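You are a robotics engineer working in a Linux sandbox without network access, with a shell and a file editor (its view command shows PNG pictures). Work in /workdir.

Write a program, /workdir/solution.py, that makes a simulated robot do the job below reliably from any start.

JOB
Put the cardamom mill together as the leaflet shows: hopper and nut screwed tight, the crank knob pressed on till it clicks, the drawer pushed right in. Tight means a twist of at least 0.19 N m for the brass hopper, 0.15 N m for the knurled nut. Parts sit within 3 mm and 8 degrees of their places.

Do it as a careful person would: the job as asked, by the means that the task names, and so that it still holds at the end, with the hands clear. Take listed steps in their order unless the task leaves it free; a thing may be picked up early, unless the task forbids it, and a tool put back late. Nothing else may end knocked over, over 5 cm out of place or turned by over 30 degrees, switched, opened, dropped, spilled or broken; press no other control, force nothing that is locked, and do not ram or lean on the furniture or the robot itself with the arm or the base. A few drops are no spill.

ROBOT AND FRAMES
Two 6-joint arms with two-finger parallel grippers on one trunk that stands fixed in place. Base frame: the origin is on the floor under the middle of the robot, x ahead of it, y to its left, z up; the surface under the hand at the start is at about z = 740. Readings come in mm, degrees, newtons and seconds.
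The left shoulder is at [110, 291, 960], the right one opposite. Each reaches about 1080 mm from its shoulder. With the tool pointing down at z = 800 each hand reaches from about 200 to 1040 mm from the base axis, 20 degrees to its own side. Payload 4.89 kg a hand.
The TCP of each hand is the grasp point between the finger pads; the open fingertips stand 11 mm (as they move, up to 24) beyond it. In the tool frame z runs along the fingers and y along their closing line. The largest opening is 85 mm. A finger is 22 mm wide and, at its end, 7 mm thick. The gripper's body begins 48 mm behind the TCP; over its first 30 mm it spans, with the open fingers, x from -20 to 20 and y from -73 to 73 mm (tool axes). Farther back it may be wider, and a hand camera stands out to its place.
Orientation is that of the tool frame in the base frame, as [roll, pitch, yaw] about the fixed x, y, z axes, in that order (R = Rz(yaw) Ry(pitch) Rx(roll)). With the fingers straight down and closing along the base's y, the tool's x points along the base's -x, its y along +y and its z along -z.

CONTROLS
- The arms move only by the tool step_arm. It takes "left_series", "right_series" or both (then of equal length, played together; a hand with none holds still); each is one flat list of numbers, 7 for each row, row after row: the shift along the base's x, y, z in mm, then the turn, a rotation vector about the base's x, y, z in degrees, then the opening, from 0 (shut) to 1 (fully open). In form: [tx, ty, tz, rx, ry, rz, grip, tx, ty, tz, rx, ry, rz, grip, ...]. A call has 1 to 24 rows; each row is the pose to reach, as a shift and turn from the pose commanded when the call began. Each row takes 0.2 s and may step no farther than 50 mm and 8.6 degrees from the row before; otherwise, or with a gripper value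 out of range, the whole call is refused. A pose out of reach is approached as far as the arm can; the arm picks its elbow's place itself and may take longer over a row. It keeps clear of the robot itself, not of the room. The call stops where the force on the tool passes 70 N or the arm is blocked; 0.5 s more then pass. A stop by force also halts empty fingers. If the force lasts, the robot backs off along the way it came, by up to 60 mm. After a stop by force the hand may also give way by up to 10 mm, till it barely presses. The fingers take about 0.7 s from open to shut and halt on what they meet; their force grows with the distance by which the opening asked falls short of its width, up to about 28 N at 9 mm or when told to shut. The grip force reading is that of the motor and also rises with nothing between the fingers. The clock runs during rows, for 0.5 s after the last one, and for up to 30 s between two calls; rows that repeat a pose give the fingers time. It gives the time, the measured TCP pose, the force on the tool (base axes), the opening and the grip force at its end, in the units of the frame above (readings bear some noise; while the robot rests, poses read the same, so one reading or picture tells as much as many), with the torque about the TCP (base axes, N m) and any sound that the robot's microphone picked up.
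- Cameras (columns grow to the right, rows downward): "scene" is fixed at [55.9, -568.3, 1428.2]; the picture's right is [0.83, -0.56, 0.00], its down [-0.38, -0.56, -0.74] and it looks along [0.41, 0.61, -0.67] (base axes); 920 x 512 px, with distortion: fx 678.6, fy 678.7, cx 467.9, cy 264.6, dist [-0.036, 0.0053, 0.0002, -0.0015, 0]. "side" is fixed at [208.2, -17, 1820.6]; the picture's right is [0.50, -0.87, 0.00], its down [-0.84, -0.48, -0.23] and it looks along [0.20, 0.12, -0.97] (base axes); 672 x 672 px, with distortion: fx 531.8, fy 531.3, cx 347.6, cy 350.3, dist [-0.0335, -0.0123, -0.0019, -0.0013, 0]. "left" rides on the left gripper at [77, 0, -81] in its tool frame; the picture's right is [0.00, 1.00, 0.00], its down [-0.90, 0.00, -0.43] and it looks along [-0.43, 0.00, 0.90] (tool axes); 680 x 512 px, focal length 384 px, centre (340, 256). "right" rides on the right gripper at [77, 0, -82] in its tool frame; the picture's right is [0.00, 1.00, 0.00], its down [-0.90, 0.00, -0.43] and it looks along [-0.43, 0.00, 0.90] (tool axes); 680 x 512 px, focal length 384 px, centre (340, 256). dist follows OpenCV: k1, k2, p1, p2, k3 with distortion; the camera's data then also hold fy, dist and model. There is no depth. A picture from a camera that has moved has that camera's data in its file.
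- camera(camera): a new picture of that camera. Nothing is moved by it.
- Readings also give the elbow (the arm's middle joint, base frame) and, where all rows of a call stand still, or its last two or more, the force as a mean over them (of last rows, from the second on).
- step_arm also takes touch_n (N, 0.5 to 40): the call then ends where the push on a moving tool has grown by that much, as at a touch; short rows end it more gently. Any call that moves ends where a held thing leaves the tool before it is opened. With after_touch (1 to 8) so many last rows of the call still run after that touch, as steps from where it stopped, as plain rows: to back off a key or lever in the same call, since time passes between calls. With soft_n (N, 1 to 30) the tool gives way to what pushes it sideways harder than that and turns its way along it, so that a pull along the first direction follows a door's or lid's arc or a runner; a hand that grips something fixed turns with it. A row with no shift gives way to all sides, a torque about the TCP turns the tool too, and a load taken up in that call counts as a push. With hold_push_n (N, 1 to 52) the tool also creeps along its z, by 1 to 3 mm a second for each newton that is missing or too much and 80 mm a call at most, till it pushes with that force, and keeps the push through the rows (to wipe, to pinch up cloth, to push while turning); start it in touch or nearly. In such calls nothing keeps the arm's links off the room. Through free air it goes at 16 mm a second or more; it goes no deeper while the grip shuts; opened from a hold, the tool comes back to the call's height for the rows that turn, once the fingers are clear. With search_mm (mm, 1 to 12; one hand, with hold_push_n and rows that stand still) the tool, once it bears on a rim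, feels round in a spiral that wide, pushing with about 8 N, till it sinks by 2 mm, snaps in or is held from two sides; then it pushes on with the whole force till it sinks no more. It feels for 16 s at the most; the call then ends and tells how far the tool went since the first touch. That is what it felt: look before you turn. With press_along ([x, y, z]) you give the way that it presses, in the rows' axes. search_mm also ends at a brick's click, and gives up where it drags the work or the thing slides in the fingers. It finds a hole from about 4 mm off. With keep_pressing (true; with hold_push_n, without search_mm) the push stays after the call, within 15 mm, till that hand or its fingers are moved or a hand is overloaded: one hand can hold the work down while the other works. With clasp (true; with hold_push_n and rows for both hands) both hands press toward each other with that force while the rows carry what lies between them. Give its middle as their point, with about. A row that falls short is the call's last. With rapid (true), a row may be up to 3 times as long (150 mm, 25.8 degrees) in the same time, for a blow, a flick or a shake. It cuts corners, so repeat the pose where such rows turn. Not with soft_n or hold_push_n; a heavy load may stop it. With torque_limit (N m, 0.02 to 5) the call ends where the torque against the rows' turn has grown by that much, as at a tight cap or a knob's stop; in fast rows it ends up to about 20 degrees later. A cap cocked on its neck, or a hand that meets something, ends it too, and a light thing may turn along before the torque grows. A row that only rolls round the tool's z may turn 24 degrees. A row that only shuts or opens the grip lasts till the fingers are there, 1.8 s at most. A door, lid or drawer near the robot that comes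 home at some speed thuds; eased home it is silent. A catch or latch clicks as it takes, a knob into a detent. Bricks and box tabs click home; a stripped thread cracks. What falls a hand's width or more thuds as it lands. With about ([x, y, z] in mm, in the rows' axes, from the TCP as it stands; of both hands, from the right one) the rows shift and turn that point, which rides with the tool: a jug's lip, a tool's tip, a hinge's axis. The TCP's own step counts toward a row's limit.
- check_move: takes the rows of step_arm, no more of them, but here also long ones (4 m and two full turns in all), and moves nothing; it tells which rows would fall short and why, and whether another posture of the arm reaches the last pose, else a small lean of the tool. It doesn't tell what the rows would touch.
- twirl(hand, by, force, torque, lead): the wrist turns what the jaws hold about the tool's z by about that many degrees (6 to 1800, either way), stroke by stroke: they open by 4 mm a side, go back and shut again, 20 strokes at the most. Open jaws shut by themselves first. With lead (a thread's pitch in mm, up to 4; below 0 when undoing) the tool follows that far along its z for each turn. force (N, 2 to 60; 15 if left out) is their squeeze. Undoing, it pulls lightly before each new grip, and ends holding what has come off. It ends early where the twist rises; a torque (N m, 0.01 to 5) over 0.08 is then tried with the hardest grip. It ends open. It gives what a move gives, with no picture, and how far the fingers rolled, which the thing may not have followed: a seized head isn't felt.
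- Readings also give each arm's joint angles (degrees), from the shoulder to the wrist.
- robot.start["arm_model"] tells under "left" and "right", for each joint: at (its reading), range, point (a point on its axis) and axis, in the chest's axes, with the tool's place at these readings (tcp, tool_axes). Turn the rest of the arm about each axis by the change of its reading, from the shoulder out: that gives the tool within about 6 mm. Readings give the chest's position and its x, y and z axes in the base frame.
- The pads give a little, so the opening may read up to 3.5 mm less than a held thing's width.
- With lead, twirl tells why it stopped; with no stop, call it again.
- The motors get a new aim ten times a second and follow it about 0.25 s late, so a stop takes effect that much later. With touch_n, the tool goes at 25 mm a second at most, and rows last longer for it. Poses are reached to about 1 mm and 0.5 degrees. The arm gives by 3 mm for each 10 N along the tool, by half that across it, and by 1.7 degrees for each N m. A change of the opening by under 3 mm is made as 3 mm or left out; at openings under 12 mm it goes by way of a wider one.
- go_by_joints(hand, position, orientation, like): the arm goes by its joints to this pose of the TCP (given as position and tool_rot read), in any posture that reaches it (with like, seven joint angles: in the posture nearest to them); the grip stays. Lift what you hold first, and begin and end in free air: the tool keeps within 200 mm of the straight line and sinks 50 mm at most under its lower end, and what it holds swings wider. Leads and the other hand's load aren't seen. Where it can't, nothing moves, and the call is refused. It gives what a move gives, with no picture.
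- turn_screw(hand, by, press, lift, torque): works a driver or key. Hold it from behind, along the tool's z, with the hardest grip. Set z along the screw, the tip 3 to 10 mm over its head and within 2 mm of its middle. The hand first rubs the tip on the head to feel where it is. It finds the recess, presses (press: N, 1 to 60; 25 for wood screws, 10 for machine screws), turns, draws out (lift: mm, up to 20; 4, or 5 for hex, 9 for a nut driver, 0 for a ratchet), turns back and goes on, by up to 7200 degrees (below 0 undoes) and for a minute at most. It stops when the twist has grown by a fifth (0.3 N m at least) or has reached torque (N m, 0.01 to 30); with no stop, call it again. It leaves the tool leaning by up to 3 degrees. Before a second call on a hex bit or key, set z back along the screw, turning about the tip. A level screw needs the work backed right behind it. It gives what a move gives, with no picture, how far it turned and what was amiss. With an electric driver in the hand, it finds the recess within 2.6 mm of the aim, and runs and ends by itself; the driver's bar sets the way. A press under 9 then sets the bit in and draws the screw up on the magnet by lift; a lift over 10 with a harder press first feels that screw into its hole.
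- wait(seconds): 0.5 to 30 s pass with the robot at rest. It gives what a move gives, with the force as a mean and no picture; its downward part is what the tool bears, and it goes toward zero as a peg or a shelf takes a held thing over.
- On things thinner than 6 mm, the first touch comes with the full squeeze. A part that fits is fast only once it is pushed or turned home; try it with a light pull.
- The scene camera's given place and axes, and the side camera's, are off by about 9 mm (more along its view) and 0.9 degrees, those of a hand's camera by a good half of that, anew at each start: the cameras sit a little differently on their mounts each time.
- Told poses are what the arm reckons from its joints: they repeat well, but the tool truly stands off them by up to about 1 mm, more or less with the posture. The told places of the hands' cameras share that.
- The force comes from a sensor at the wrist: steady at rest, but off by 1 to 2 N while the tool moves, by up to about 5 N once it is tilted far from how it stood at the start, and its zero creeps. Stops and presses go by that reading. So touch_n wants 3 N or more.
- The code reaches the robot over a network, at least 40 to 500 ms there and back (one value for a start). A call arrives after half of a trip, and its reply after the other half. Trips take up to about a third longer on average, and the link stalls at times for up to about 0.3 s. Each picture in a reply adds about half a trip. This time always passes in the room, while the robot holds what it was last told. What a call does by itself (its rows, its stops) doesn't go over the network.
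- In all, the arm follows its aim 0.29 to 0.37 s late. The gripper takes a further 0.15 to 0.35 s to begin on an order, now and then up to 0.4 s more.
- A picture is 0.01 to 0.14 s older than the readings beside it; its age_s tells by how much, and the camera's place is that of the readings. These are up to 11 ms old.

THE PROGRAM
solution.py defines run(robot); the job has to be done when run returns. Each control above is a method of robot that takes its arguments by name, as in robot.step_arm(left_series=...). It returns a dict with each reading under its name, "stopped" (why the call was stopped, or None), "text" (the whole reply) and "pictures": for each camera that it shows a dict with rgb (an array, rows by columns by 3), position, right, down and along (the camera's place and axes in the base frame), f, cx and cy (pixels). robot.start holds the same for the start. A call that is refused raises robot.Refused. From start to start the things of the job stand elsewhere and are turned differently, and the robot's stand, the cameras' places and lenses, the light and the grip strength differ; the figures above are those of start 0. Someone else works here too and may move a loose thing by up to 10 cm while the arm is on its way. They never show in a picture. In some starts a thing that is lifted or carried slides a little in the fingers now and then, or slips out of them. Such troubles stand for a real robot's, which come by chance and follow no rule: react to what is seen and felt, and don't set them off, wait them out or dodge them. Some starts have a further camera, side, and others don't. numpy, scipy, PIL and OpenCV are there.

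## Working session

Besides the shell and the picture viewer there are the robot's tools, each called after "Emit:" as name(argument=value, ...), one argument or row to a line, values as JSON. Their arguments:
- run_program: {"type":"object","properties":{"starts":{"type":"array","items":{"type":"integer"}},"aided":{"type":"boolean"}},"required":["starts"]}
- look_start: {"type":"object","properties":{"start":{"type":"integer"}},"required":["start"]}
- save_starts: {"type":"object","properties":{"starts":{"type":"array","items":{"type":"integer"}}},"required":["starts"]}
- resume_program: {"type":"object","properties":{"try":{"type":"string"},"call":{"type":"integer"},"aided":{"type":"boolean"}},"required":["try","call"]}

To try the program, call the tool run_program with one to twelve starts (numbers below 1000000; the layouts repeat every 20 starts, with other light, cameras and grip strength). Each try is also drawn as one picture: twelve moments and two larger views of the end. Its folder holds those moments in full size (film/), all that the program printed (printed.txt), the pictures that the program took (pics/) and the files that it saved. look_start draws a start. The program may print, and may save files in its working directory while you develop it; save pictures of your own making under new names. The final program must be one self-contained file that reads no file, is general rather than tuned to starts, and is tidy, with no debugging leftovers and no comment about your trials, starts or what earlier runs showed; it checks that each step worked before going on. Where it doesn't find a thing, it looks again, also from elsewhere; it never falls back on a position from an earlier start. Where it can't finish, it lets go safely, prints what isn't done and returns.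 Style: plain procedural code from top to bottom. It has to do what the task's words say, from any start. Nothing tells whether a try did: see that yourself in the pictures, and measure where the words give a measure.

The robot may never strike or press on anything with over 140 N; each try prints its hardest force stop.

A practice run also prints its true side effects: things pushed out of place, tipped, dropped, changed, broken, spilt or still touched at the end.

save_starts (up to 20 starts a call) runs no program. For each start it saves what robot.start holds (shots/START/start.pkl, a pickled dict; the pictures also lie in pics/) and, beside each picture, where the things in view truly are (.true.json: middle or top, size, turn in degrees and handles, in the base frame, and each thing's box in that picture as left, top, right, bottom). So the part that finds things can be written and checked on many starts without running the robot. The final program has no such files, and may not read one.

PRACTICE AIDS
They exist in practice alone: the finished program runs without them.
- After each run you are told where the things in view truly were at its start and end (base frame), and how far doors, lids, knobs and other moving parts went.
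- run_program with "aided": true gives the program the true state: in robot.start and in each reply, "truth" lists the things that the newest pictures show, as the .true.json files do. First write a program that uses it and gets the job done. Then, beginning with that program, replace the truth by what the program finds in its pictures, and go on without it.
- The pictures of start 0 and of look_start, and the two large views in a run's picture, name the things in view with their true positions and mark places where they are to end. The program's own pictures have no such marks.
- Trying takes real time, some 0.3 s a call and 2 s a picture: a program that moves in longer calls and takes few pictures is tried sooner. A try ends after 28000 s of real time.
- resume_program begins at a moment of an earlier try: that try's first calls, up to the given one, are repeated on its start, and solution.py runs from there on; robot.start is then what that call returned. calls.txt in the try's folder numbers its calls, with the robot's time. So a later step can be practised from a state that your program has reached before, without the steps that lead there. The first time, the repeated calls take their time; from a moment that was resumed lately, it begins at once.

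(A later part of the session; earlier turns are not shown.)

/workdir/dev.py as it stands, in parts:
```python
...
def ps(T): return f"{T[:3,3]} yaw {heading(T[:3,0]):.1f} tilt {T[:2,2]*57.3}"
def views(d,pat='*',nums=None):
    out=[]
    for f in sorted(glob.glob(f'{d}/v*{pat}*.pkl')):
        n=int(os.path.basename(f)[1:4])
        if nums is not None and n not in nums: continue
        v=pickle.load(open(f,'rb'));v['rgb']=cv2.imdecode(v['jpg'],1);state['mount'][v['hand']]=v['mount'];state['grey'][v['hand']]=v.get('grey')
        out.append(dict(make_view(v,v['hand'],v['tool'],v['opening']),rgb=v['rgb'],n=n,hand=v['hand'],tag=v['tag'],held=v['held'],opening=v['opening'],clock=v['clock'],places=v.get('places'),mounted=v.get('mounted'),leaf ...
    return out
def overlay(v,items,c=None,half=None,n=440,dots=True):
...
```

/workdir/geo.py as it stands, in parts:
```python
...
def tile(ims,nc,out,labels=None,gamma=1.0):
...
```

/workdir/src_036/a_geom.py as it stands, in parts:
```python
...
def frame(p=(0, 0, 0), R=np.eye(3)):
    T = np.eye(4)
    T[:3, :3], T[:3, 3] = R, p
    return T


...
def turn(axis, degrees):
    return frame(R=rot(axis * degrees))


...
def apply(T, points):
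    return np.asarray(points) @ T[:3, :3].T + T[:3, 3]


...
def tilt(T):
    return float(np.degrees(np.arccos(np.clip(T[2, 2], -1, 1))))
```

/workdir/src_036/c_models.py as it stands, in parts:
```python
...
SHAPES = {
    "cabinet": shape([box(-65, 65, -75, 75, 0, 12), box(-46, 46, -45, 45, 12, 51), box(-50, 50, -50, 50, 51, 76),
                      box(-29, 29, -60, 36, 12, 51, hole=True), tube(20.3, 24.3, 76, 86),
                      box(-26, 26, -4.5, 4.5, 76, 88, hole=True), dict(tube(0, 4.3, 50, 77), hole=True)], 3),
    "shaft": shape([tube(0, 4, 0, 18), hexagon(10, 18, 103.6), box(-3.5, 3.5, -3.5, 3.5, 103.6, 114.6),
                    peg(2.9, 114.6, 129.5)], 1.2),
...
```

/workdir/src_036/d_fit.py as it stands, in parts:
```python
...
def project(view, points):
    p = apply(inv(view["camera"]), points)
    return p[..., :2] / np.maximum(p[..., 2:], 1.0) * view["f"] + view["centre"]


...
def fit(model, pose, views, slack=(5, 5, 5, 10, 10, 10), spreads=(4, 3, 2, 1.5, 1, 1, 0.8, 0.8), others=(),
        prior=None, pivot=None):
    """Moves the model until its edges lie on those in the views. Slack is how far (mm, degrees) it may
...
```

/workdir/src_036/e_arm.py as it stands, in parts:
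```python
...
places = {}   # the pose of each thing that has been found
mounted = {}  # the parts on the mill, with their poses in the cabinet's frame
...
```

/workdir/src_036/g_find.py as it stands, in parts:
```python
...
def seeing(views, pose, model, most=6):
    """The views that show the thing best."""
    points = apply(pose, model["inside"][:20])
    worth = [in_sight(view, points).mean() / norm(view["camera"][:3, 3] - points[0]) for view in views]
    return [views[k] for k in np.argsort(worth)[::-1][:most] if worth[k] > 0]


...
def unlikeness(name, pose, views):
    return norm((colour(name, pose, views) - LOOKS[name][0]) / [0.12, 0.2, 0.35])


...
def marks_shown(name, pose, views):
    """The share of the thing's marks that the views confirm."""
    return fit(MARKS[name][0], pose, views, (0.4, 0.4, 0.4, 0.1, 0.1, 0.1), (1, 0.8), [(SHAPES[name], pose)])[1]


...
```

View /workdir/runs/037_start219/film.png

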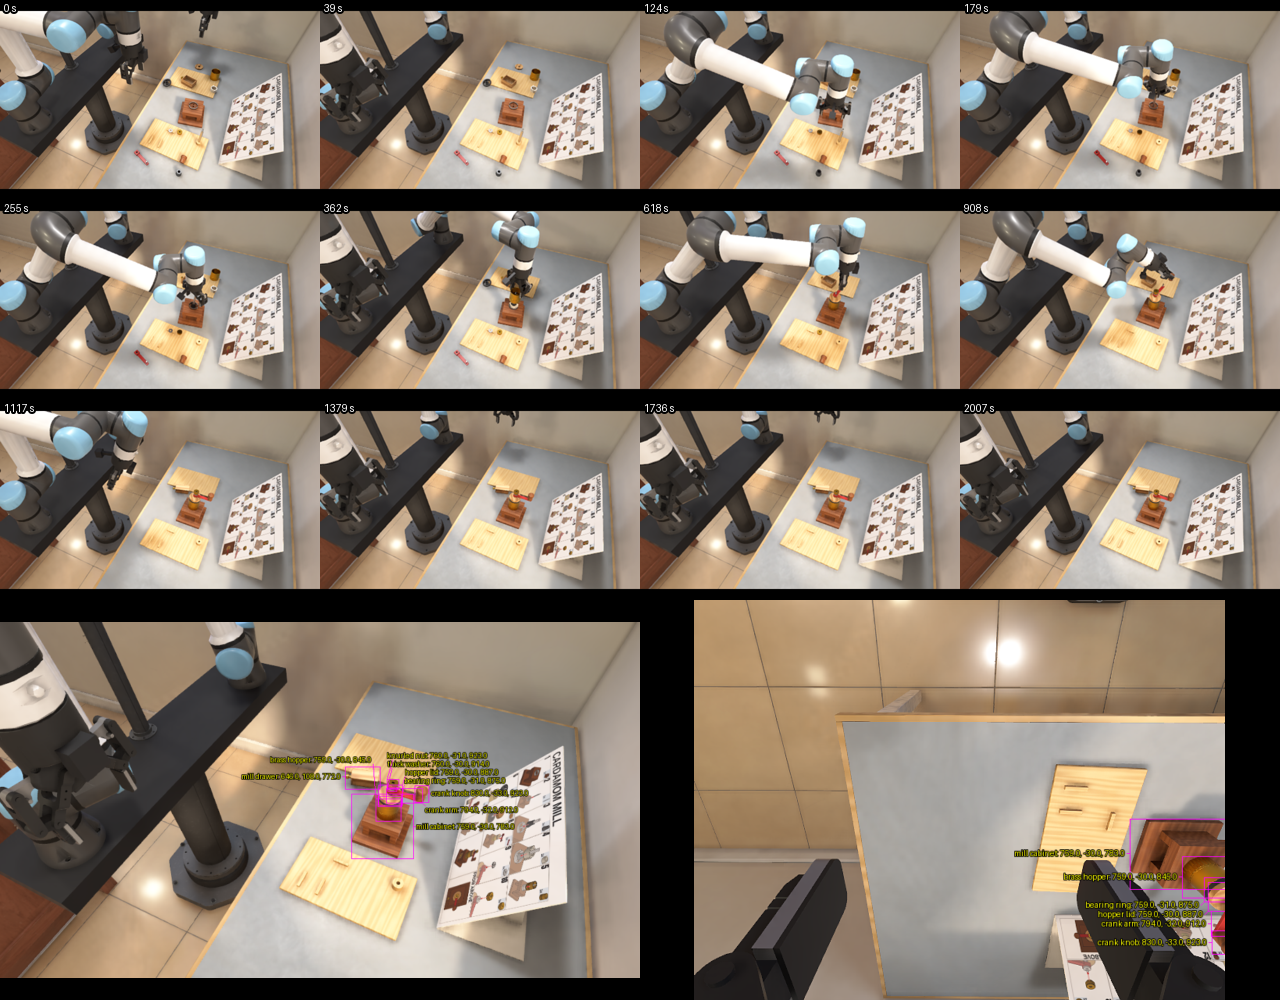

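```bash
cd /workdir && cat dev.py && cat src/c_models.py && python3 - <<'E'
from dev import *
V=views('runs/037_start219',nums=range(87,99))
ims=[]
for v in V:
    p=project(v,np.array([[646,108,772.]]))[0]
    print(v['hand'],p)
    if 60<p[0]<620 and 60<p[1]<450:
        x,y=int(p[0]),int(p[1])
        im=v['rgb'][max(0,y-70):y+70,max(0,x-70):x+70]
        ims.append(cv2.resize(im,(420,420),interpolation=cv2.INTER_CUBIC))
tile(ims,3,'/tmp/o.png')
E
```

```text
import glob,pickle,os,time,json,functools,itertools,re
import numpy as np, cv2
from scipy.spatial.transform import Rotation
from scipy.ndimage import maximum_filter1d
from geo import tile
from tru import truth
np.set_printoptions(precision=2,suppress=True,linewidth=200)
for f in sorted(glob.glob('/workdir/src/*.py')): exec(compile(open(f).read(),f,'exec'))
NAMES={'cabinet':'mill cabinet','shaft':'mill shaft','cone burr':'cone burr','ring burr':'ring burr','hopper':'brass hopper','bearing ring':'bearing ring','lid':'hopper lid','crank':'crank arm','washer':'thick washer','nut':'knurled nut','knob':'crank knob','drawer':'mill drawer','draining board':'draining board','bamboo board':'bamboo board'}
QUIET=[0]
state.update(held={},grey={},fast=set(),stuck=set(),doubt=False,facing=np.zeros(3),breadth=600,barred=[],heard='',hand='right',surveys=0,first=([],{}),mount=dict.fromkeys(HANDS,NOMINAL_MOUNT))
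def stage(t): pass
def log(*a):
    if not QUIET[0]: print(*a)
def ps(T): return f"{T[:3,3]} yaw {heading(T[:3,0]):.1f} tilt {T[:2,2]*57.3}"
def views(d,pat='*',nums=None):
    out=[]
    for f in sorted(glob.glob(f'{d}/v*{pat}*.pkl')):
        n=int(os.path.basename(f)[1:4])
        if nums is not None and n not in nums: continue
        v=pickle.load(open(f,'rb'));v['rgb']=cv2.imdecode(v['jpg'],1);state['mount'][v['hand']]=v['mount'];state['grey'][v['hand']]=v.get('grey')
        out.append(dict(make_view(v,v['hand'],v['tool'],v['opening']),rgb=v['rgb'],n=n,hand=v['hand'],tag=v['tag'],held=v['held'],opening=v['opening'],clock=v['clock'],places=v.get('places'),mounted=v.get('mounted'),leaflet=v.get('leaflet')))
    return out
def overlay(v,items,c=None,half=None,n=440,dots=True):
    m,T=items[0]
    if c is None: c=apply(T,m['middle'])
    if half is None: half=m['reach']*1.05
    C=v['camera'];a=unit(c-C[:3,3]);r=unit(np.cross(C[:3,1],a))*-1;d=np.cross(a,r)
    g=np.linspace(-half,half,n);P=c+g[None,:,None]*r+g[:,None,None]*d
    uv=project(v,P).astype(np.float32)
    im=cv2.remap(v['rgb'],uv[...,0],uv[...,1],cv2.INTER_CUBIC)
    im=(255*(im/255.)**0.75).astype(np.uint8)
    if dots:
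      for k,(m,T) in enumerate(items):
        p,t=visible_edges(m,T,v,[x for j,x in enumerate(items) if j!=k]);w=apply(T,p)-C[:3,3]
        w=w*(norm(c-C[:3,3])/(w@a))[:,None]
        for x,y in zip((w@r+half)/(2*half)*(n-1),(w@d+half)/(2*half)*(n-1)):
            cv2.circle(im,(int(round(x*8)),int(round(y*8))),8,[(0,255,0),(255,0,255),(0,255,255),(255,255,0)][k%4],-1,cv2.LINE_AA,3)
    return im
def tube(inner, outer, low, high, place=np.eye(4)):
    return lathe([(inner, low), (outer, low), (outer, high), (inner, high)], place)


def peg(radius, low, high, place=np.eye(4)):
    return lathe([(0, low), (radius, low), (radius, high - 0.8), (radius - 0.8, high), (0, high)], place)


# Each thing in its own frame: the origin is under its axis or middle, and z is up as it stands on the mill.
SHAPES = {
    "cabinet": shape([box(-65, 65, -75, 75, 0, 12), box(-46, 46, -45, 45, 12, 51), box(-50, 50, -50, 50, 51, 76),
                      box(-29, 29, -60, 36, 12, 51, hole=True), tube(20.3, 24.3, 76, 86),
                      box(-26, 26, -4.5, 4.5, 76, 88, hole=True), dict(tube(0, 4.3, 50, 77), hole=True)], 3),
    "shaft": shape([tube(0, 4, 0, 18), hexagon(10, 18, 103.6), box(-3.5, 3.5, -3.5, 3.5, 103.6, 114.6),
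                    peg(2.9, 114.6, 129.5)], 1.2),
    "cone burr": shape([lathe([(0, 0), (13.2, 0), (13.2, 3.7), (9.85, 14.7), (9.85, 26), (0, 26)]),
                        hexagon(10.6, -0.1, 26.1, hole=True)], 1),
    "ring burr": shape([tube(14.5, 19.4, 0, 22), box(18, 23.8, -3, 3, 0, 22), box(-23.8, -18, -3, 3, 0, 22)]),
    "hopper": shape([lathe([(25.4, 0), (29.1, 0), (29.1, 20), (28.4, 22), (28.4, 57.9), (25.4, 57.2), (25.4, 26.5),
                            (16.3, 26.5), (16.3, 22), (25.4, 22)])], 2),
    "bearing ring": shape([lathe([(21, 0), (24.5, 0), (24.5, 6.2), (28.5, 6.2), (28.5, 14), (21, 14)]),
                           tube(6.25, 10, 0, 14), box(9, 23, -3, 3, 4.5, 14), box(-23, -9, -3, 3, 4.5, 14)], 2),
    "lid": shape([lathe([(6.5, 0), (28.4, 0), (28.4, 10), (7.7, 10), (6.5, 8.8)])], 2),
    "crank": shape([box(-9.9, 9.9, -9.9, 9.9, 0, 11.8), box(9.9, 77.8, -6.7, 6.7, 0.3, 5.7), peg(3.5, 5.7, 23.5, shift(70)),
                    box(-3.8, 3.8, -3.8, 3.8, -0.1, 11.9, hole=True)]),
    "washer": shape([tube(3.8, 10.9, 0, 4)], 1),
    "nut": shape([lathe([(3.4, 0), (9, 0), (9, 5), (12.8, 5), (12.8, 15), (4, 15), (3.4, 14.4)])], 1),
    "knob": shape([lathe([(3.5, 0), (11.2, 0), (11.2, 19), (13.75, 24.9), (13.75, 29.7), (12.5, 32), (9.5, 33.7), (0, 33.7),
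                          (0, 20), (3.5, 20)])], 1.2),
    "drawer": shape([box(-28, 28, -40, 40, 0, 35), box(-24, 24, -36.2, 36.2, 4, 36, hole=True),
                     lathe([(0, 0), (5, 0), (5, 9.2), (7.8, 9.2), (7.8, 18), (0, 18)],
                           shift(0, -40, 20) @ turn(X, 90))], 2.5),
    "draining board": shape([box(-85, 85, -150, 150, 0, 10), box(-46.5, -38.5, -60, -20, 10, 18),
                             box(20.5, 64.5, -111.5, -103.5, 10, 18), box(20.5, 64.5, -61.5, -53.5, 10, 18),
                             tube(6.5, 13.5, 10, 27, shift(-42.5, 110))], 4),
    "bamboo board": shape([box(-95, 95, -150, 150, 0, 10)], 4),
}
right [747.3  436.49]
right [716.91 200.17]
right [666.3 -27.9]
right [466.02 323.77]
right [ 499.14 -331.39]
right [331.83 512.2 ]
left [161.27 465.92]
left [192.38 233.9 ]
left [306.09  28.56]
left [413.85 290.  ]
left [201.14  82.07]
left [377.29 407.54]
```

View /tmp/o.png

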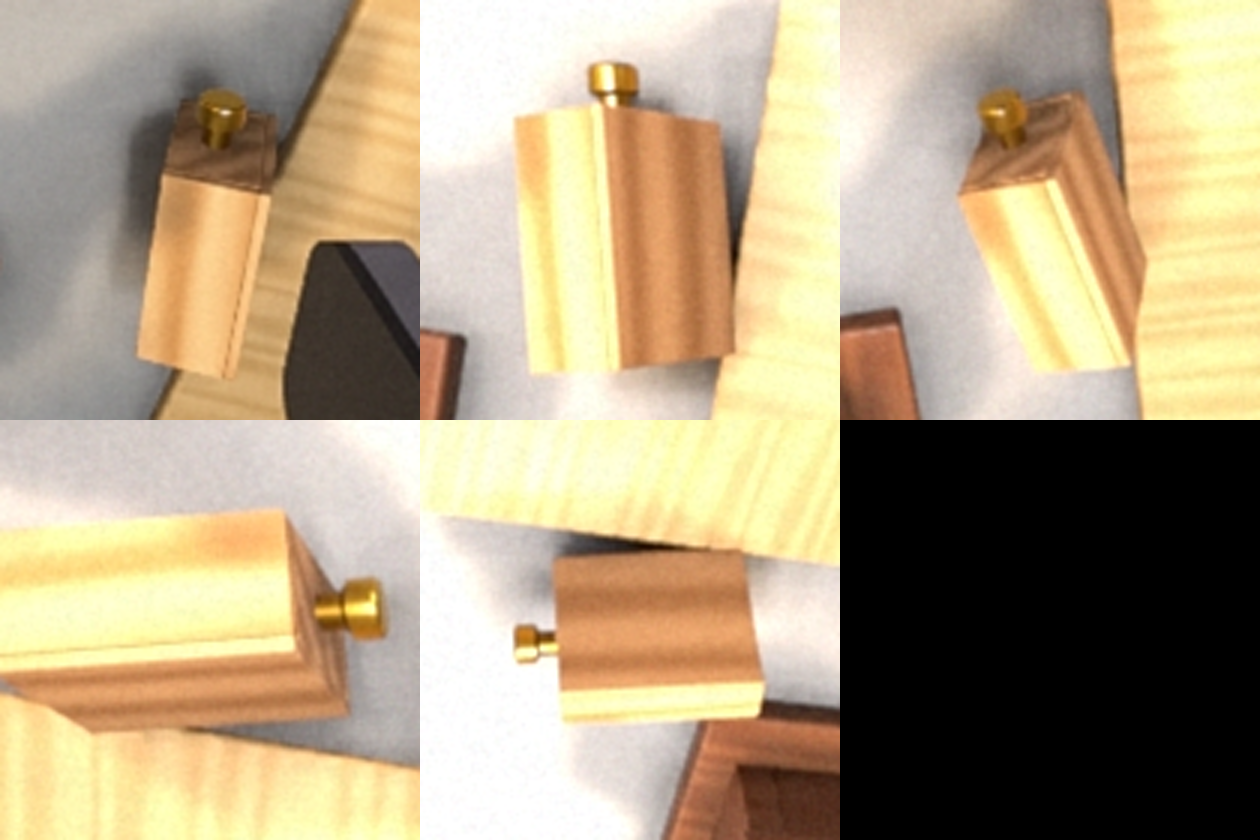

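```bash
cd /workdir && cat src/d_fit.py && cat > t38.py <<'E'
from dev import *
V=views('runs/037_start219',nums=range(87,99))
places.update(V[0]['places']);places.pop('drawer',None);mounted.update(V[0]['mounted'])
m=SHAPES['drawer'];res=[]
spot=frame([646,108,772])
near=seeing(V,spot,m,6)
for yaw in (-90,-80,-70,90,100,110):
  for ang in range(0,360,15):
    p=spot@turn(Z,yaw)@turn(Y,ang)@frame(-m['middle'])
    q,s=fit(m,p,near,(4,4,3,10,10,10))
    res.append((s,yaw,ang,q))
res.sort(key=lambda r:-r[0])
for s,yaw,ang,q in res[:8]: print('%.2f'%s,yaw,ang,ps(q),tilt(q),apply(q,m['middle']),marks_shown('drawer',q,near),unlikeness('drawer',q,near))
q=res[0][3]
tile([overlay(v,[(m,q)],half=70) for v in near],3,'/tmp/o.png')
E
python3 t38.py
```

```text
# ---------------------------------------------------------------- fitting a shape to pictures

def project(view, points):
    p = apply(inv(view["camera"]), points)
    return p[..., :2] / np.maximum(p[..., 2:], 1.0) * view["f"] + view["centre"]


def sample(image, pixels):
    pixels = pixels.astype(np.float32)
    return cv2.remap(image, pixels[..., 0], pixels[..., 1], cv2.INTER_CUBIC, borderMode=cv2.BORDER_REPLICATE)


def in_sight(view, points, others=()):
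    """Which points lie in the picture and are hidden neither by the fingers nor by the other things."""
    height, width = view["open"].shape
    u, v = project(view, points).T
    ok = (u > 4) & (u < width - 5) & (v > 4) & (v < height - 5)
    ok[ok] = view["open"][v[ok].astype(int), u[ok].astype(int)]
    for model, pose in others:
        ok[ok] = ~hidden(model, pose, points[ok], view["camera"][:3, 3])
    return ok


def visible_edges(model, pose, view, others=()):
    eye = view["camera"][:3, 3]
    points, tangents = outline_points(model, apply(inv(pose), eye))
    world = apply(pose, points)
    ok = abs((unit(eye - world) * (tangents @ pose[:3, :3].T)).sum(1)) < 0.97
    ok[ok] = in_sight(view, world[ok], [(model, pose), *others])
    return points[ok], tangents[ok]


def nearest_edges(view, points, tangents, spread):
    """For each point: the edge's normal in the picture, the way to the best edge along it, and its clarity."""
    pixels = project(view, points)
    along = unit(project(view, points + 0.1 * tangents) - pixels)
    normal = along @ [[0, 1], [-1, 0]]
    steps = np.arange(-np.ceil(2 * spread + 1), np.ceil(2 * spread + 1) + 0.1, 0.5)
    line = pixels[:, None] + normal[:, None] * steps[:, None]
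    strips = [sample(view["image"], line + k * along[:, None]) for k in (-2, -1, 0, 1, 2)]
    mean = sum(strips) / 5
    light = 2 * np.sqrt(np.maximum(mean.mean((1, 2)), 0) + 6)[:, None]
    slope = norm(mean[:, 2:] - mean[:, :-2]) / light
    lengthwise = norm(strips[4] + strips[3] - strips[1] - strips[0])[:, 2:-2] / 6 / light
    left, middle, right = slope[:, :-2], slope[:, 1:-1], slope[:, 2:]
    offset = steps[2:-2] + np.clip(0.25 * (left - right) / np.minimum(left - 2 * middle + right, -1e-9), -0.25, 0.25)
    clarity = middle ** 2 / (middle ** 2 + (2 * lengthwise) ** 2 + view["grain"] ** 2)
    merit = ((middle >= left) & (middle > right)) * clarity * middle ** 0.4 * np.exp(-0.5 * (offset / spread) ** 2)
    best = np.arange(len(points)), merit.argmax(1)
    return normal, offset[best], clarity[best] * (merit[best] > 0)


def fit(model, pose, views, slack=(5, 5, 5, 10, 10, 10), spreads=(4, 3, 2, 1.5, 1, 1, 0.8, 0.8), others=(),
        prior=None, pivot=None):
    """Moves the model until its edges lie on those in the views. Slack is how far (mm, degrees) it may
    be from the prior pose. Gives the pose and the share of its visible edges that the views confirm."""
    prior = pose if prior is None else prior
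    pivot = model["middle"] if pivot is None else pivot
    stiffness = 1 / np.array(slack, float) ** 2
    score, edges = 0.0, []
    for k, spread in enumerate(spreads):
        if k % 4 == 0:
            edges = [(view, *visible_edges(model, pose, view, others)) for view in views]
            edges = [e for e in edges if len(e[1]) > 5]
        if not edges:
            return pose, 0.0
        middle = apply(pose, pivot)
        rows, misses, clarities = [], [], []
        for view, points, tangents in edges:
            world = apply(pose, points)
            normal, offset, clarity = nearest_edges(view, world, tangents @ pose[:3, :3].T, spread)
            p = apply(inv(view["camera"]), world)
            pull = np.c_[normal, -(normal * p[:, :2]).sum(1) / p[:, 2]] * (view["f"] / p[:, 2:])
            pull = pull @ view["camera"][:3, :3].T
            rows.append(np.c_[pull, np.radians(np.cross(world - middle, pull))])
            misses.append(offset)
            clarities.append(clarity)
        J, miss, clarity = np.vstack(rows), np.concatenate(misses), np.concatenate(clarities)
        drift = np.r_[middle - apply(prior, pivot), rotvec(pose[:3, :3] @ prior[:3, :3].T)]
        step = np.zeros(6)
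        for _ in range(3):
            weight = clarity / (1 + ((miss - J @ step) / spread) ** 2) ** 2 / (spread ** 2 + 1)
            step = np.linalg.solve(J.T @ (J * weight[:, None]) + np.diag(stiffness + 1e-3),
                                   J.T @ (weight * miss) - stiffness * drift)
        pose = frame(middle + step[:3], rot(step[3:])) @ frame(-middle) @ pose
        score = float(np.mean(clarity * np.exp(-0.5 * ((miss - J @ step) / 0.7) ** 2)))
    return pose, score


def best_fit(model, poses, views, **options):
    return max((fit(model, pose, views, **options) for pose in poses), key=lambda result: result[1])


def finger_reach(opening):
    """How far the fingertips stand beyond the TCP at this opening."""
    return float(np.interp(opening, [0, 20, 40, 60, 72, 85], [24, 23.6, 22, 18.6, 15.6, 11]))


def past_fingers(mount, f, centre, size, opening):
    """The pixels of a hand's camera that the gripper leaves open."""
    mask = np.ones(size, np.uint8)
    view = dict(camera=mount, f=f, centre=centre)
    tip, gap = finger_reach(opening), opening / 2
    for sign in (1, -1):
        for y0, y1, z0, z1, half in ((-0.5, 9, tip - 39, tip + 0.7, 11.7), (6, 15, tip - 39, tip - 6, 9),
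                                     (2, 34, tip - 62, tip - 34, 15), (-gap, 0, -75, -55, 20)):
            corners = [(x, sign * (gap + y), z) for x in (-half, half) for y in (y0, y1) for z in (z0, z1)]
            cv2.fillConvexPoly(mask, cv2.convexHull(np.round(project(view, corners)).astype(np.int32)), 0)
    return mask


def make_view(picture, hand, tool_pose, opening):
    image = cv2.GaussianBlur(picture["rgb"].astype(np.float32), (0, 0), 0.6)
    centre, mount = np.array([picture["cx"], picture["cy"]]) - 0.5, state["mount"][hand]
    return dict(picture=picture, image=image, f=picture["f"], centre=centre, tool=tool_pose, camera=tool_pose @ mount,
                grain=2.5 * float(np.median(norm(np.diff(np.sqrt(image[::3] + 6), axis=1)))), grey=state["grey"].get(hand),
                open=past_fingers(mount, picture["f"], centre, image.shape[:2], opening))
0.64 -70 120 [651.68 124.9  778.7 ] yaw 101.1 tilt [ 10.74 -52.72] 110.12995084346205 [646.14 107.01 772.66] 0.40719835840189467 1.6600230015887552
0.64 -80 105 [651.67 124.9  778.71] yaw 101.2 tilt [ 10.73 -52.72] 110.1243082709664 [646.13 107.   772.67] 0.4051718418644969 1.6607064881941536
0.64 -80 120 [651.67 124.9  778.7 ] yaw 101.2 tilt [ 10.73 -52.72] 110.12887764632242 [646.13 107.01 772.66] 0.40694374719561965 1.6605110007188482
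0.64 -70 105 [651.71 124.9  778.69] yaw 101.0 tilt [ 10.76 -52.72] 110.11894322342101 [646.17 107.01 772.64] 0.408160725924078 1.6632572264927692
0.63 -90 105 [651.68 124.8  778.58] yaw 101.9 tilt [ 10.39 -52.87] 109.87760096741783 [646.02 106.9  772.67] 0.40333862789977026 1.66713337961099
0.54 -80 285 [658.25  92.63 766.69] yaw -78.9 tilt [-10.77  52.75] 69.98518059759422 [646.14 106.95 772.66] 0.2678699329278004 2.767084332031899
0.46 -70 285 [659.2   92.87 767.1 ] yaw -81.8 tilt [-12.39  52.59] 70.5403631829808 [646.64 106.95 772.69] 0.26393991453548143 2.766751316806151
0.44 -90 285 [657.38  92.22 767.58] yaw -77.4 tilt [-8.94 53.64] 71.6286152323603 [645.78 107.07 773.24] 0.251942152711046 2.8333177838369235
```

View /tmp/o.png

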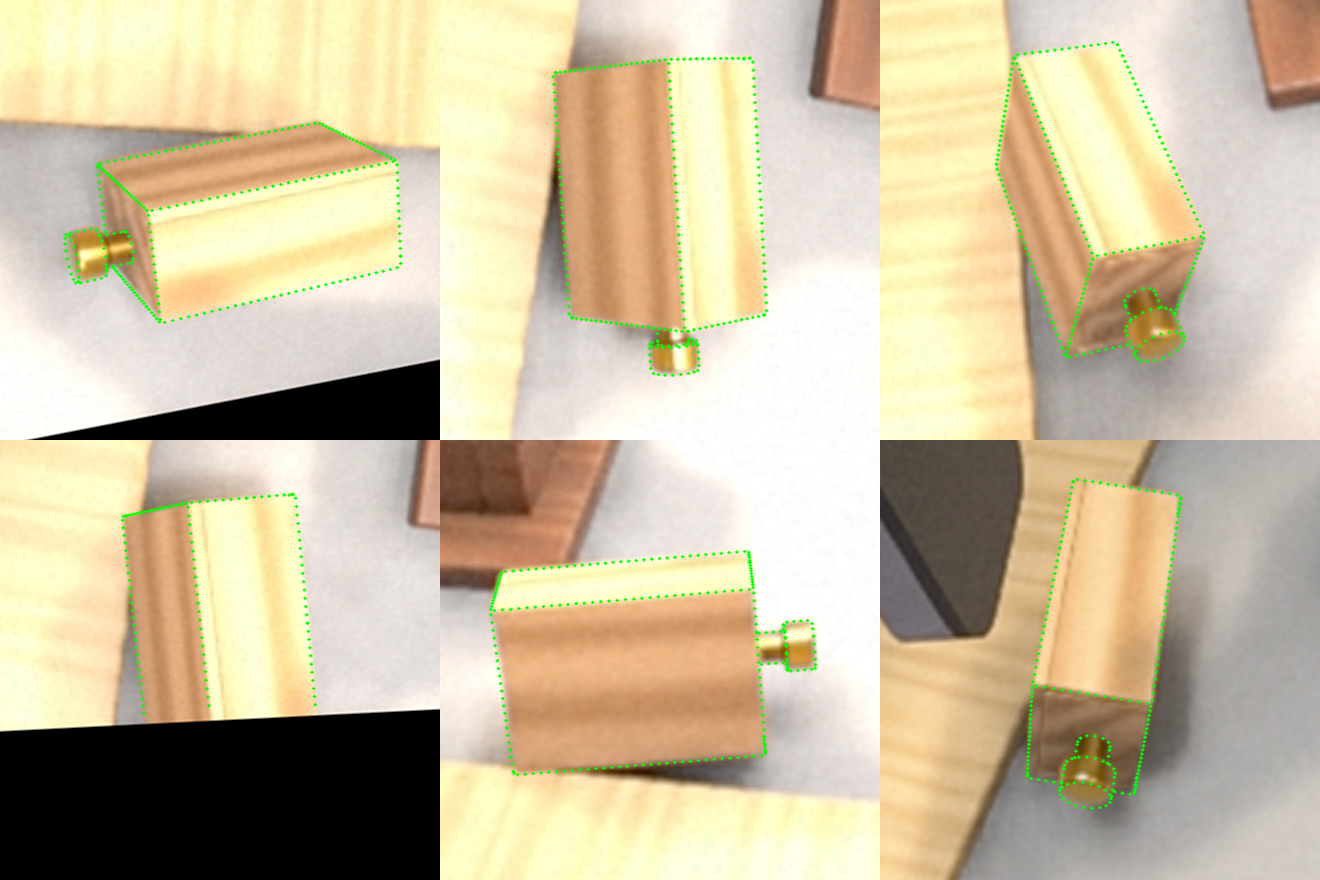

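```bash
cd /workdir && sed -n 290,525p src/i_job.py
```

```text
        move(hand, state["aim"][hand] @ shift(0, 0, -2))
    arrived = norm((tool(hand) - goal)[:3, 3]) < 4.5
    if arrived:
        set_grip(hand, 0)
    log('gripped', name, opening(hand), 'off', (inv(goal) @ tool(hand))[:3, 3], 'F', force(hand))  # DEV
    if not arrived or abs(opening(hand) - width) > min(7.5, width / 2):
        set_grip(hand, opening(hand) + SPARE / 2)
        move(hand, state["aim"][hand] @ BACK)
        raise Trouble(f"the grip on the {name} failed")
    state["held"][hand] = name, inv(tool(hand)) @ pose
    state["taken"] = grip, pose
    move(hand, shift(0, 0, 25) @ state["aim"][hand], step=10)


def release(hand):
    """Opens the fingers; gives the pose in which the part was let go."""
    name, held = state["held"].pop(hand)
    pose = tool(hand) @ held
    set_grip(hand, opening(hand) + SPARE)
    return pose


def set_down(hand, goal):
    name, held = state["held"][hand]
    travel(hand, shift(0, 0, 35) @ goal @ inv(held))
    feel(hand, shift(0, 0, -3) @ goal @ inv(held), touch=4)
    places[name] = release(hand)
    move(hand, state["aim"][hand] @ BACK)


def nudges(name):
    """Options (see easiest) for the shut fingertips to push a loose part a little way toward a free spot.
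    A drawer on its side, or a disc on its rim, they push over onto its bottom."""
    pose, heights = places[name], height_map(all_but(name))
    corners, middle = apply(pose, SHAPES[name]["corners"]), apply(pose, SHAPES[name]["middle"])
    low, high = corners[:, 2].min(), corners[:, 2].max()
    tipping = abs(pose[2, 0]) > 0.7 if name == "drawer" else name in DISCS and 70 < tilt(pose) < 110
    if tipping:
        yaws, levels = [heading(-pose[:3, 2]) + angle for angle in (0, 180)[:1 + (name in ALIKE_OVER)]], [high - 8]
    else:
        yaws = [heading(spot - middle) + aside for aside in (0, 20, -20, 40, -40) for spot in free_spots(name, middle)]
        levels = [level for level in (low + 2.5, low + 12) if level < high - 1]
    for yaw, level, angle in itertools.product(yaws, levels, (0, 180, 90, 270)):
        way, (along, across, _) = rot(Z * yaw) @ X, ((corners - middle) @ rot(Z * yaw)).T
        touch = np.r_[middle[:2], level + finger_reach(0)] + way * along[abs(across) < 11].min(initial=0)
        if tipping or min(above(heights, corners + way * far).min() for far in (15, 30, 45)) > -3:
            yield [pointing(touch + way * far, yaw + angle) for far in (-19, 5, 30)]


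def nudge(name):
    """Pushes a part that no hand can take, if there is room for that."""
    stage(name + ' nudge')  # DEV
    hand, poses = easiest(list(nudges(name)), [0], all_but(name))
    if hand:
        use(hand)
        set_grip(hand, 0)
        travel(hand, shift(0, 0, 40) @ poses[0])
        feel(hand, *poses, step=5, touch=6)
        log('nudged', (tool(hand) - poses[-1])[:3, 3], force(hand))  # DEV
        move(hand, shift(0, 0, 40) @ state["aim"][hand])


def fetch(name):
    """Takes the part in a grip that suits the mill, setting it down another way first if need be. Gives hand and seat."""
    for _ in range(4):
        need(name)
        stage(name + ' pick')  # DEV
        route = choose_route(name)
        if route:
            use(route[0])
            views = study(route[0], places[name] @ route[1]["pose"])
            confirm(name, views, True)
            route = choose_route(name)
        if not route:
            # The first time it may only have been seen wrongly, so it is just looked for anew.
            if name in state["stuck"]:
                nudge(name)
            state["stuck"].add(name)
            del places[name]
            raise Trouble(f"there is no way to take the {name} as it lies")
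        hand, grip, goal, direct = route
        log('route', name, hand, direct, 'pick', to_numbers(hand, places[name] @ grip['pose']), 'place', to_numbers(hand, goal @ grip['pose']), grip['cost'])  # DEV
        use(hand)
        take(hand, name, grip, views)
        if direct:
            return hand, goal
        set_down(hand, goal)
    raise Trouble(f"the {name} won't lie so that it can be mounted")


def let_go():
    """Sets down what a hand holds, on a free spot or else where it came from, and takes the hands out of the way."""
    for hand in HANDS[::-1]:
        if hand in state["held"]:
            name, (grip, origin) = state["held"][hand][0], state["taken"]
            goals = [goal for rest in (0, LYING.get(name, 0))
                     for goal in resting(name, rest, origin[:3, 3])(hand, grip, room(places))]
            cost, goal = min(goals, key=lambda goal: goal[0], default=(np.inf, None))
            set_down(hand, goal if cost < np.inf else origin)
        elif opening(hand) > state["grip"][hand] + 3:
            set_grip(hand, opening(hand) + SPARE)
        park(hand)


# ---------------------------------------------------------------- putting parts on

SIDEWAYS = [(0, 0, 0), (1, 0, 0), (-1, 0, 0), (0, 1, 0), (0, -1, 0), (1, 1, 0), (-1, -1, 0), (1, -1, 0), (-1, 1, 0)]
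TWISTS = [(0, 0, angle) for angle in (6, -6, 12, -12, 19, -19, 26)] + SIDEWAYS[1:5]


def lower(hand, name, seat, mouth, spread):
    """Lowers the held part from over the mouth to its seat, trying to the sides where it sticks.
    Tells whether it got there."""
    grip, top = inv(state["held"][hand][1]), entry(name, seat)
    drop = min(fall(name, seat @ grip, state["taken"][0]["width"], room(places)), MOST_FALL.get(name, 0))
    goal = seat[2, 3] + SHORT.get(name, 0) + drop
    floor, enough = goal if drop else goal - 4, goal + LEEWAY.get(name, 3)

    def at(height, offset):
        way = np.clip((top - 6 - height) / 15, 0, 1)
        return frame([*(mouth + way * (seat[:2, 3] - mouth) + offset[:2]), height], rot(Z * offset[2]) @ seat[:3, :3]) @ grip

    def sink(height, offset):
        """Goes down to a touch, and on from there for as long as the part gives way."""
        for touch in (3, 6, 6, 6):
            feel(hand, *(at(z, offset) for z in np.arange(height - 1, floor, -2.4)), at(floor, offset), touch=touch)
            before, height = height, (tool(hand) @ inv(grip))[2, 3]
            log('peck', name, offset, touch, 'z %.1f' % (height - places["cabinet"][2, 3]), 'goal %.1f' % (goal - places["cabinet"][2, 3]), 'F', force(hand), 'lat', (tool(hand) - at(height, offset))[:2, 3])  # DEV
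            if height < min(enough, goal + 3) or touch > 3 and height > before - 0.8:
                break
            offset = offset + (tool(hand) - at(height, offset))[:3, 3] * [1, 1, 0]
        return height

    level, base, offset, tries = top, np.zeros(3), np.zeros(3), [*np.multiply(SIDEWAYS, spread), (0, 0, 0)]
    own_weight = load(hand) if name in THREADED else None
    while tries:
        last, offset = offset, base + tries.pop(0)
        move(hand, at(level + 8, last), at(level + 8, offset), at(level + 3, offset), step=10)
        reached = sink(level + 1, offset)
        if reached < enough:
            return True
        if name in THREADED:  # if its thread has caught all the same, the mill comes up with it
            move(hand, at(reached + 4, offset), step=10)
            if load(hand) > own_weight + 1.2:
                log('caught', own_weight, force(hand))  # DEV
                sink(reached + 3, offset)
                return True
        if reached < level - 3:
            keyed = abs(reached - places["cabinet"][2, 3] - KEYS.get(name, 0)) < 3
            level, base, tries = reached, offset, [*(TWISTS if keyed else SIDEWAYS[1:]), (0, 0, 0)]
    if reached < min(top - 20, seat[2, 3] + MOST_FALL.get(name, 0)):
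        return True
    move(hand, at(level + 8, offset), at(top + 14, offset), step=10)
    return False


def slide_in(hand, spread):
    """Starts the held drawer into its opening. Tells whether it went in."""
    cabinet, grip = places["cabinet"], inv(state["held"][hand][1])
    for x, z, _ in SIDEWAYS[:7]:
        start, end = (cabinet @ shift(x * spread, 0, z) @ place @ grip for place in LANE)
        move(hand, shift(0, 0, 4) @ start, start, step=10)
        feel(hand, end, touch=6)
        reached = (inv(cabinet) @ tool(hand) @ inv(grip))[:3, 3]
        log('slide', reached, 'F', force(hand))  # DEV
        if reached[1] > -64:
            return True
        move(hand, start, step=10)
    return False


def put_on(name):
    """Brings the part to the mill and lowers or slides it into place; the hand still holds it then."""
    hand, seat = fetch(name)
    stage(name + ' put')  # DEV
    for spread in (1, 2, 1.5):
        travel(hand, hover(name, seat, inv(state["held"][hand][1])))
        views = [look(hand)]
        refit_held(hand, views[0])
        if name == "knob":
            find_crank(views)
        else:
            refit_cabinet(views)
        if name not in ("shaft", "knob", "drawer"):
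            shaft = find_shaft(views)
        seat = max(seats(name), key=lambda other: other[:3, 0] @ seat[:3, 0])
        if name == "shaft":  # it may have rolled in the fingers, and any turn will do
            seat[:3, :3] = rot(Z * heading((tool(hand) @ state["held"][hand][1])[:3, 0]))
        planned, grip = state["taken"][0], inv(state["held"][hand][1])
        if norm((grip - planned["pose"])[:3, 3]) > 5:
            if fall(name, seat @ grip, planned["width"], room(places)) > MOST_FALL.get(name, 0) + 3:
                raise Trouble(f"the {name} has slid so that the fingers are in the way")
        if name == "knob":
            mouth = apply(places["crank"], [70, 0, 23.5])[:2]
        elif name in ("shaft", "hopper", "drawer"):
            mouth = seat[:2, 3].copy()
        else:
            mouth = apply(shaft, Z * 129.5)[:2]
        if name in ("crank", "washer", "nut"):
            seat[:2, 3] = apply(shaft, Z * (SEATS[name] - SEATS["shaft"]))[:2]
        state["fast"].discard(name)
        went = slide_in(hand, spread) if name == "drawer" else lower(hand, name, seat, mouth, spread)
        if went:
            pose = tool(hand) @ state["held"][hand][1]
            places[name] = frame((pose if name == "drawer" else seat)[:3, 3], rot(Z * heading(pose[:3, 0])))
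            mounted[name] = inv(places["cabinet"]) @ places[name]
            return
    state["doubt"] = True
    raise Trouble(f"the {name} won't go on")


def view_mill():
    """Looks from both sides at where the hand has just worked."""
    views = study(state["hand"], state["aim"][state["hand"]])
    refit_cabinet(views)
    return views


def inspect(name):
    """Tells whether the part on the mill is on its seat. If it has to be taken again, it no longer counts as mounted."""
    stage(name + ' inspect')  # DEV
    views = view_mill()
    if name in ("crank", "nut", "knob"):
        find_crank(views)
    cabinet, pose = places["cabinet"], places[name]
    seat, way = frame([*pose[:2, 3], cabinet[2, 3] + SEATS[name]], pose[:3, :3]), Z
    starts, most, slack = [seat], entry(name, seat) - seat[2, 3] + 3, (1, 1, 2, 2, 2, 5)
    if name == "drawer":
        seat, way = cabinet @ SHUT, -cabinet[:3, 1]
        starts, most, slack = [seat], 64, (2, 2, 0.5, 1, 1, 2)
    elif name == "shaft":
        starts = [find_shaft(views)]
    elif name in ("washer", "nut"):
        starts = [shift(2 * x, 2 * y) @ seat for x, y, _ in SIDEWAYS[:5]]
    poses = [frame(way * far) @ start for start in starts for far in np.arange(0, most, 3.5)]
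    pose, score = scan(name, poses, views, slack=slack, others=neighbours(name, pose))
```

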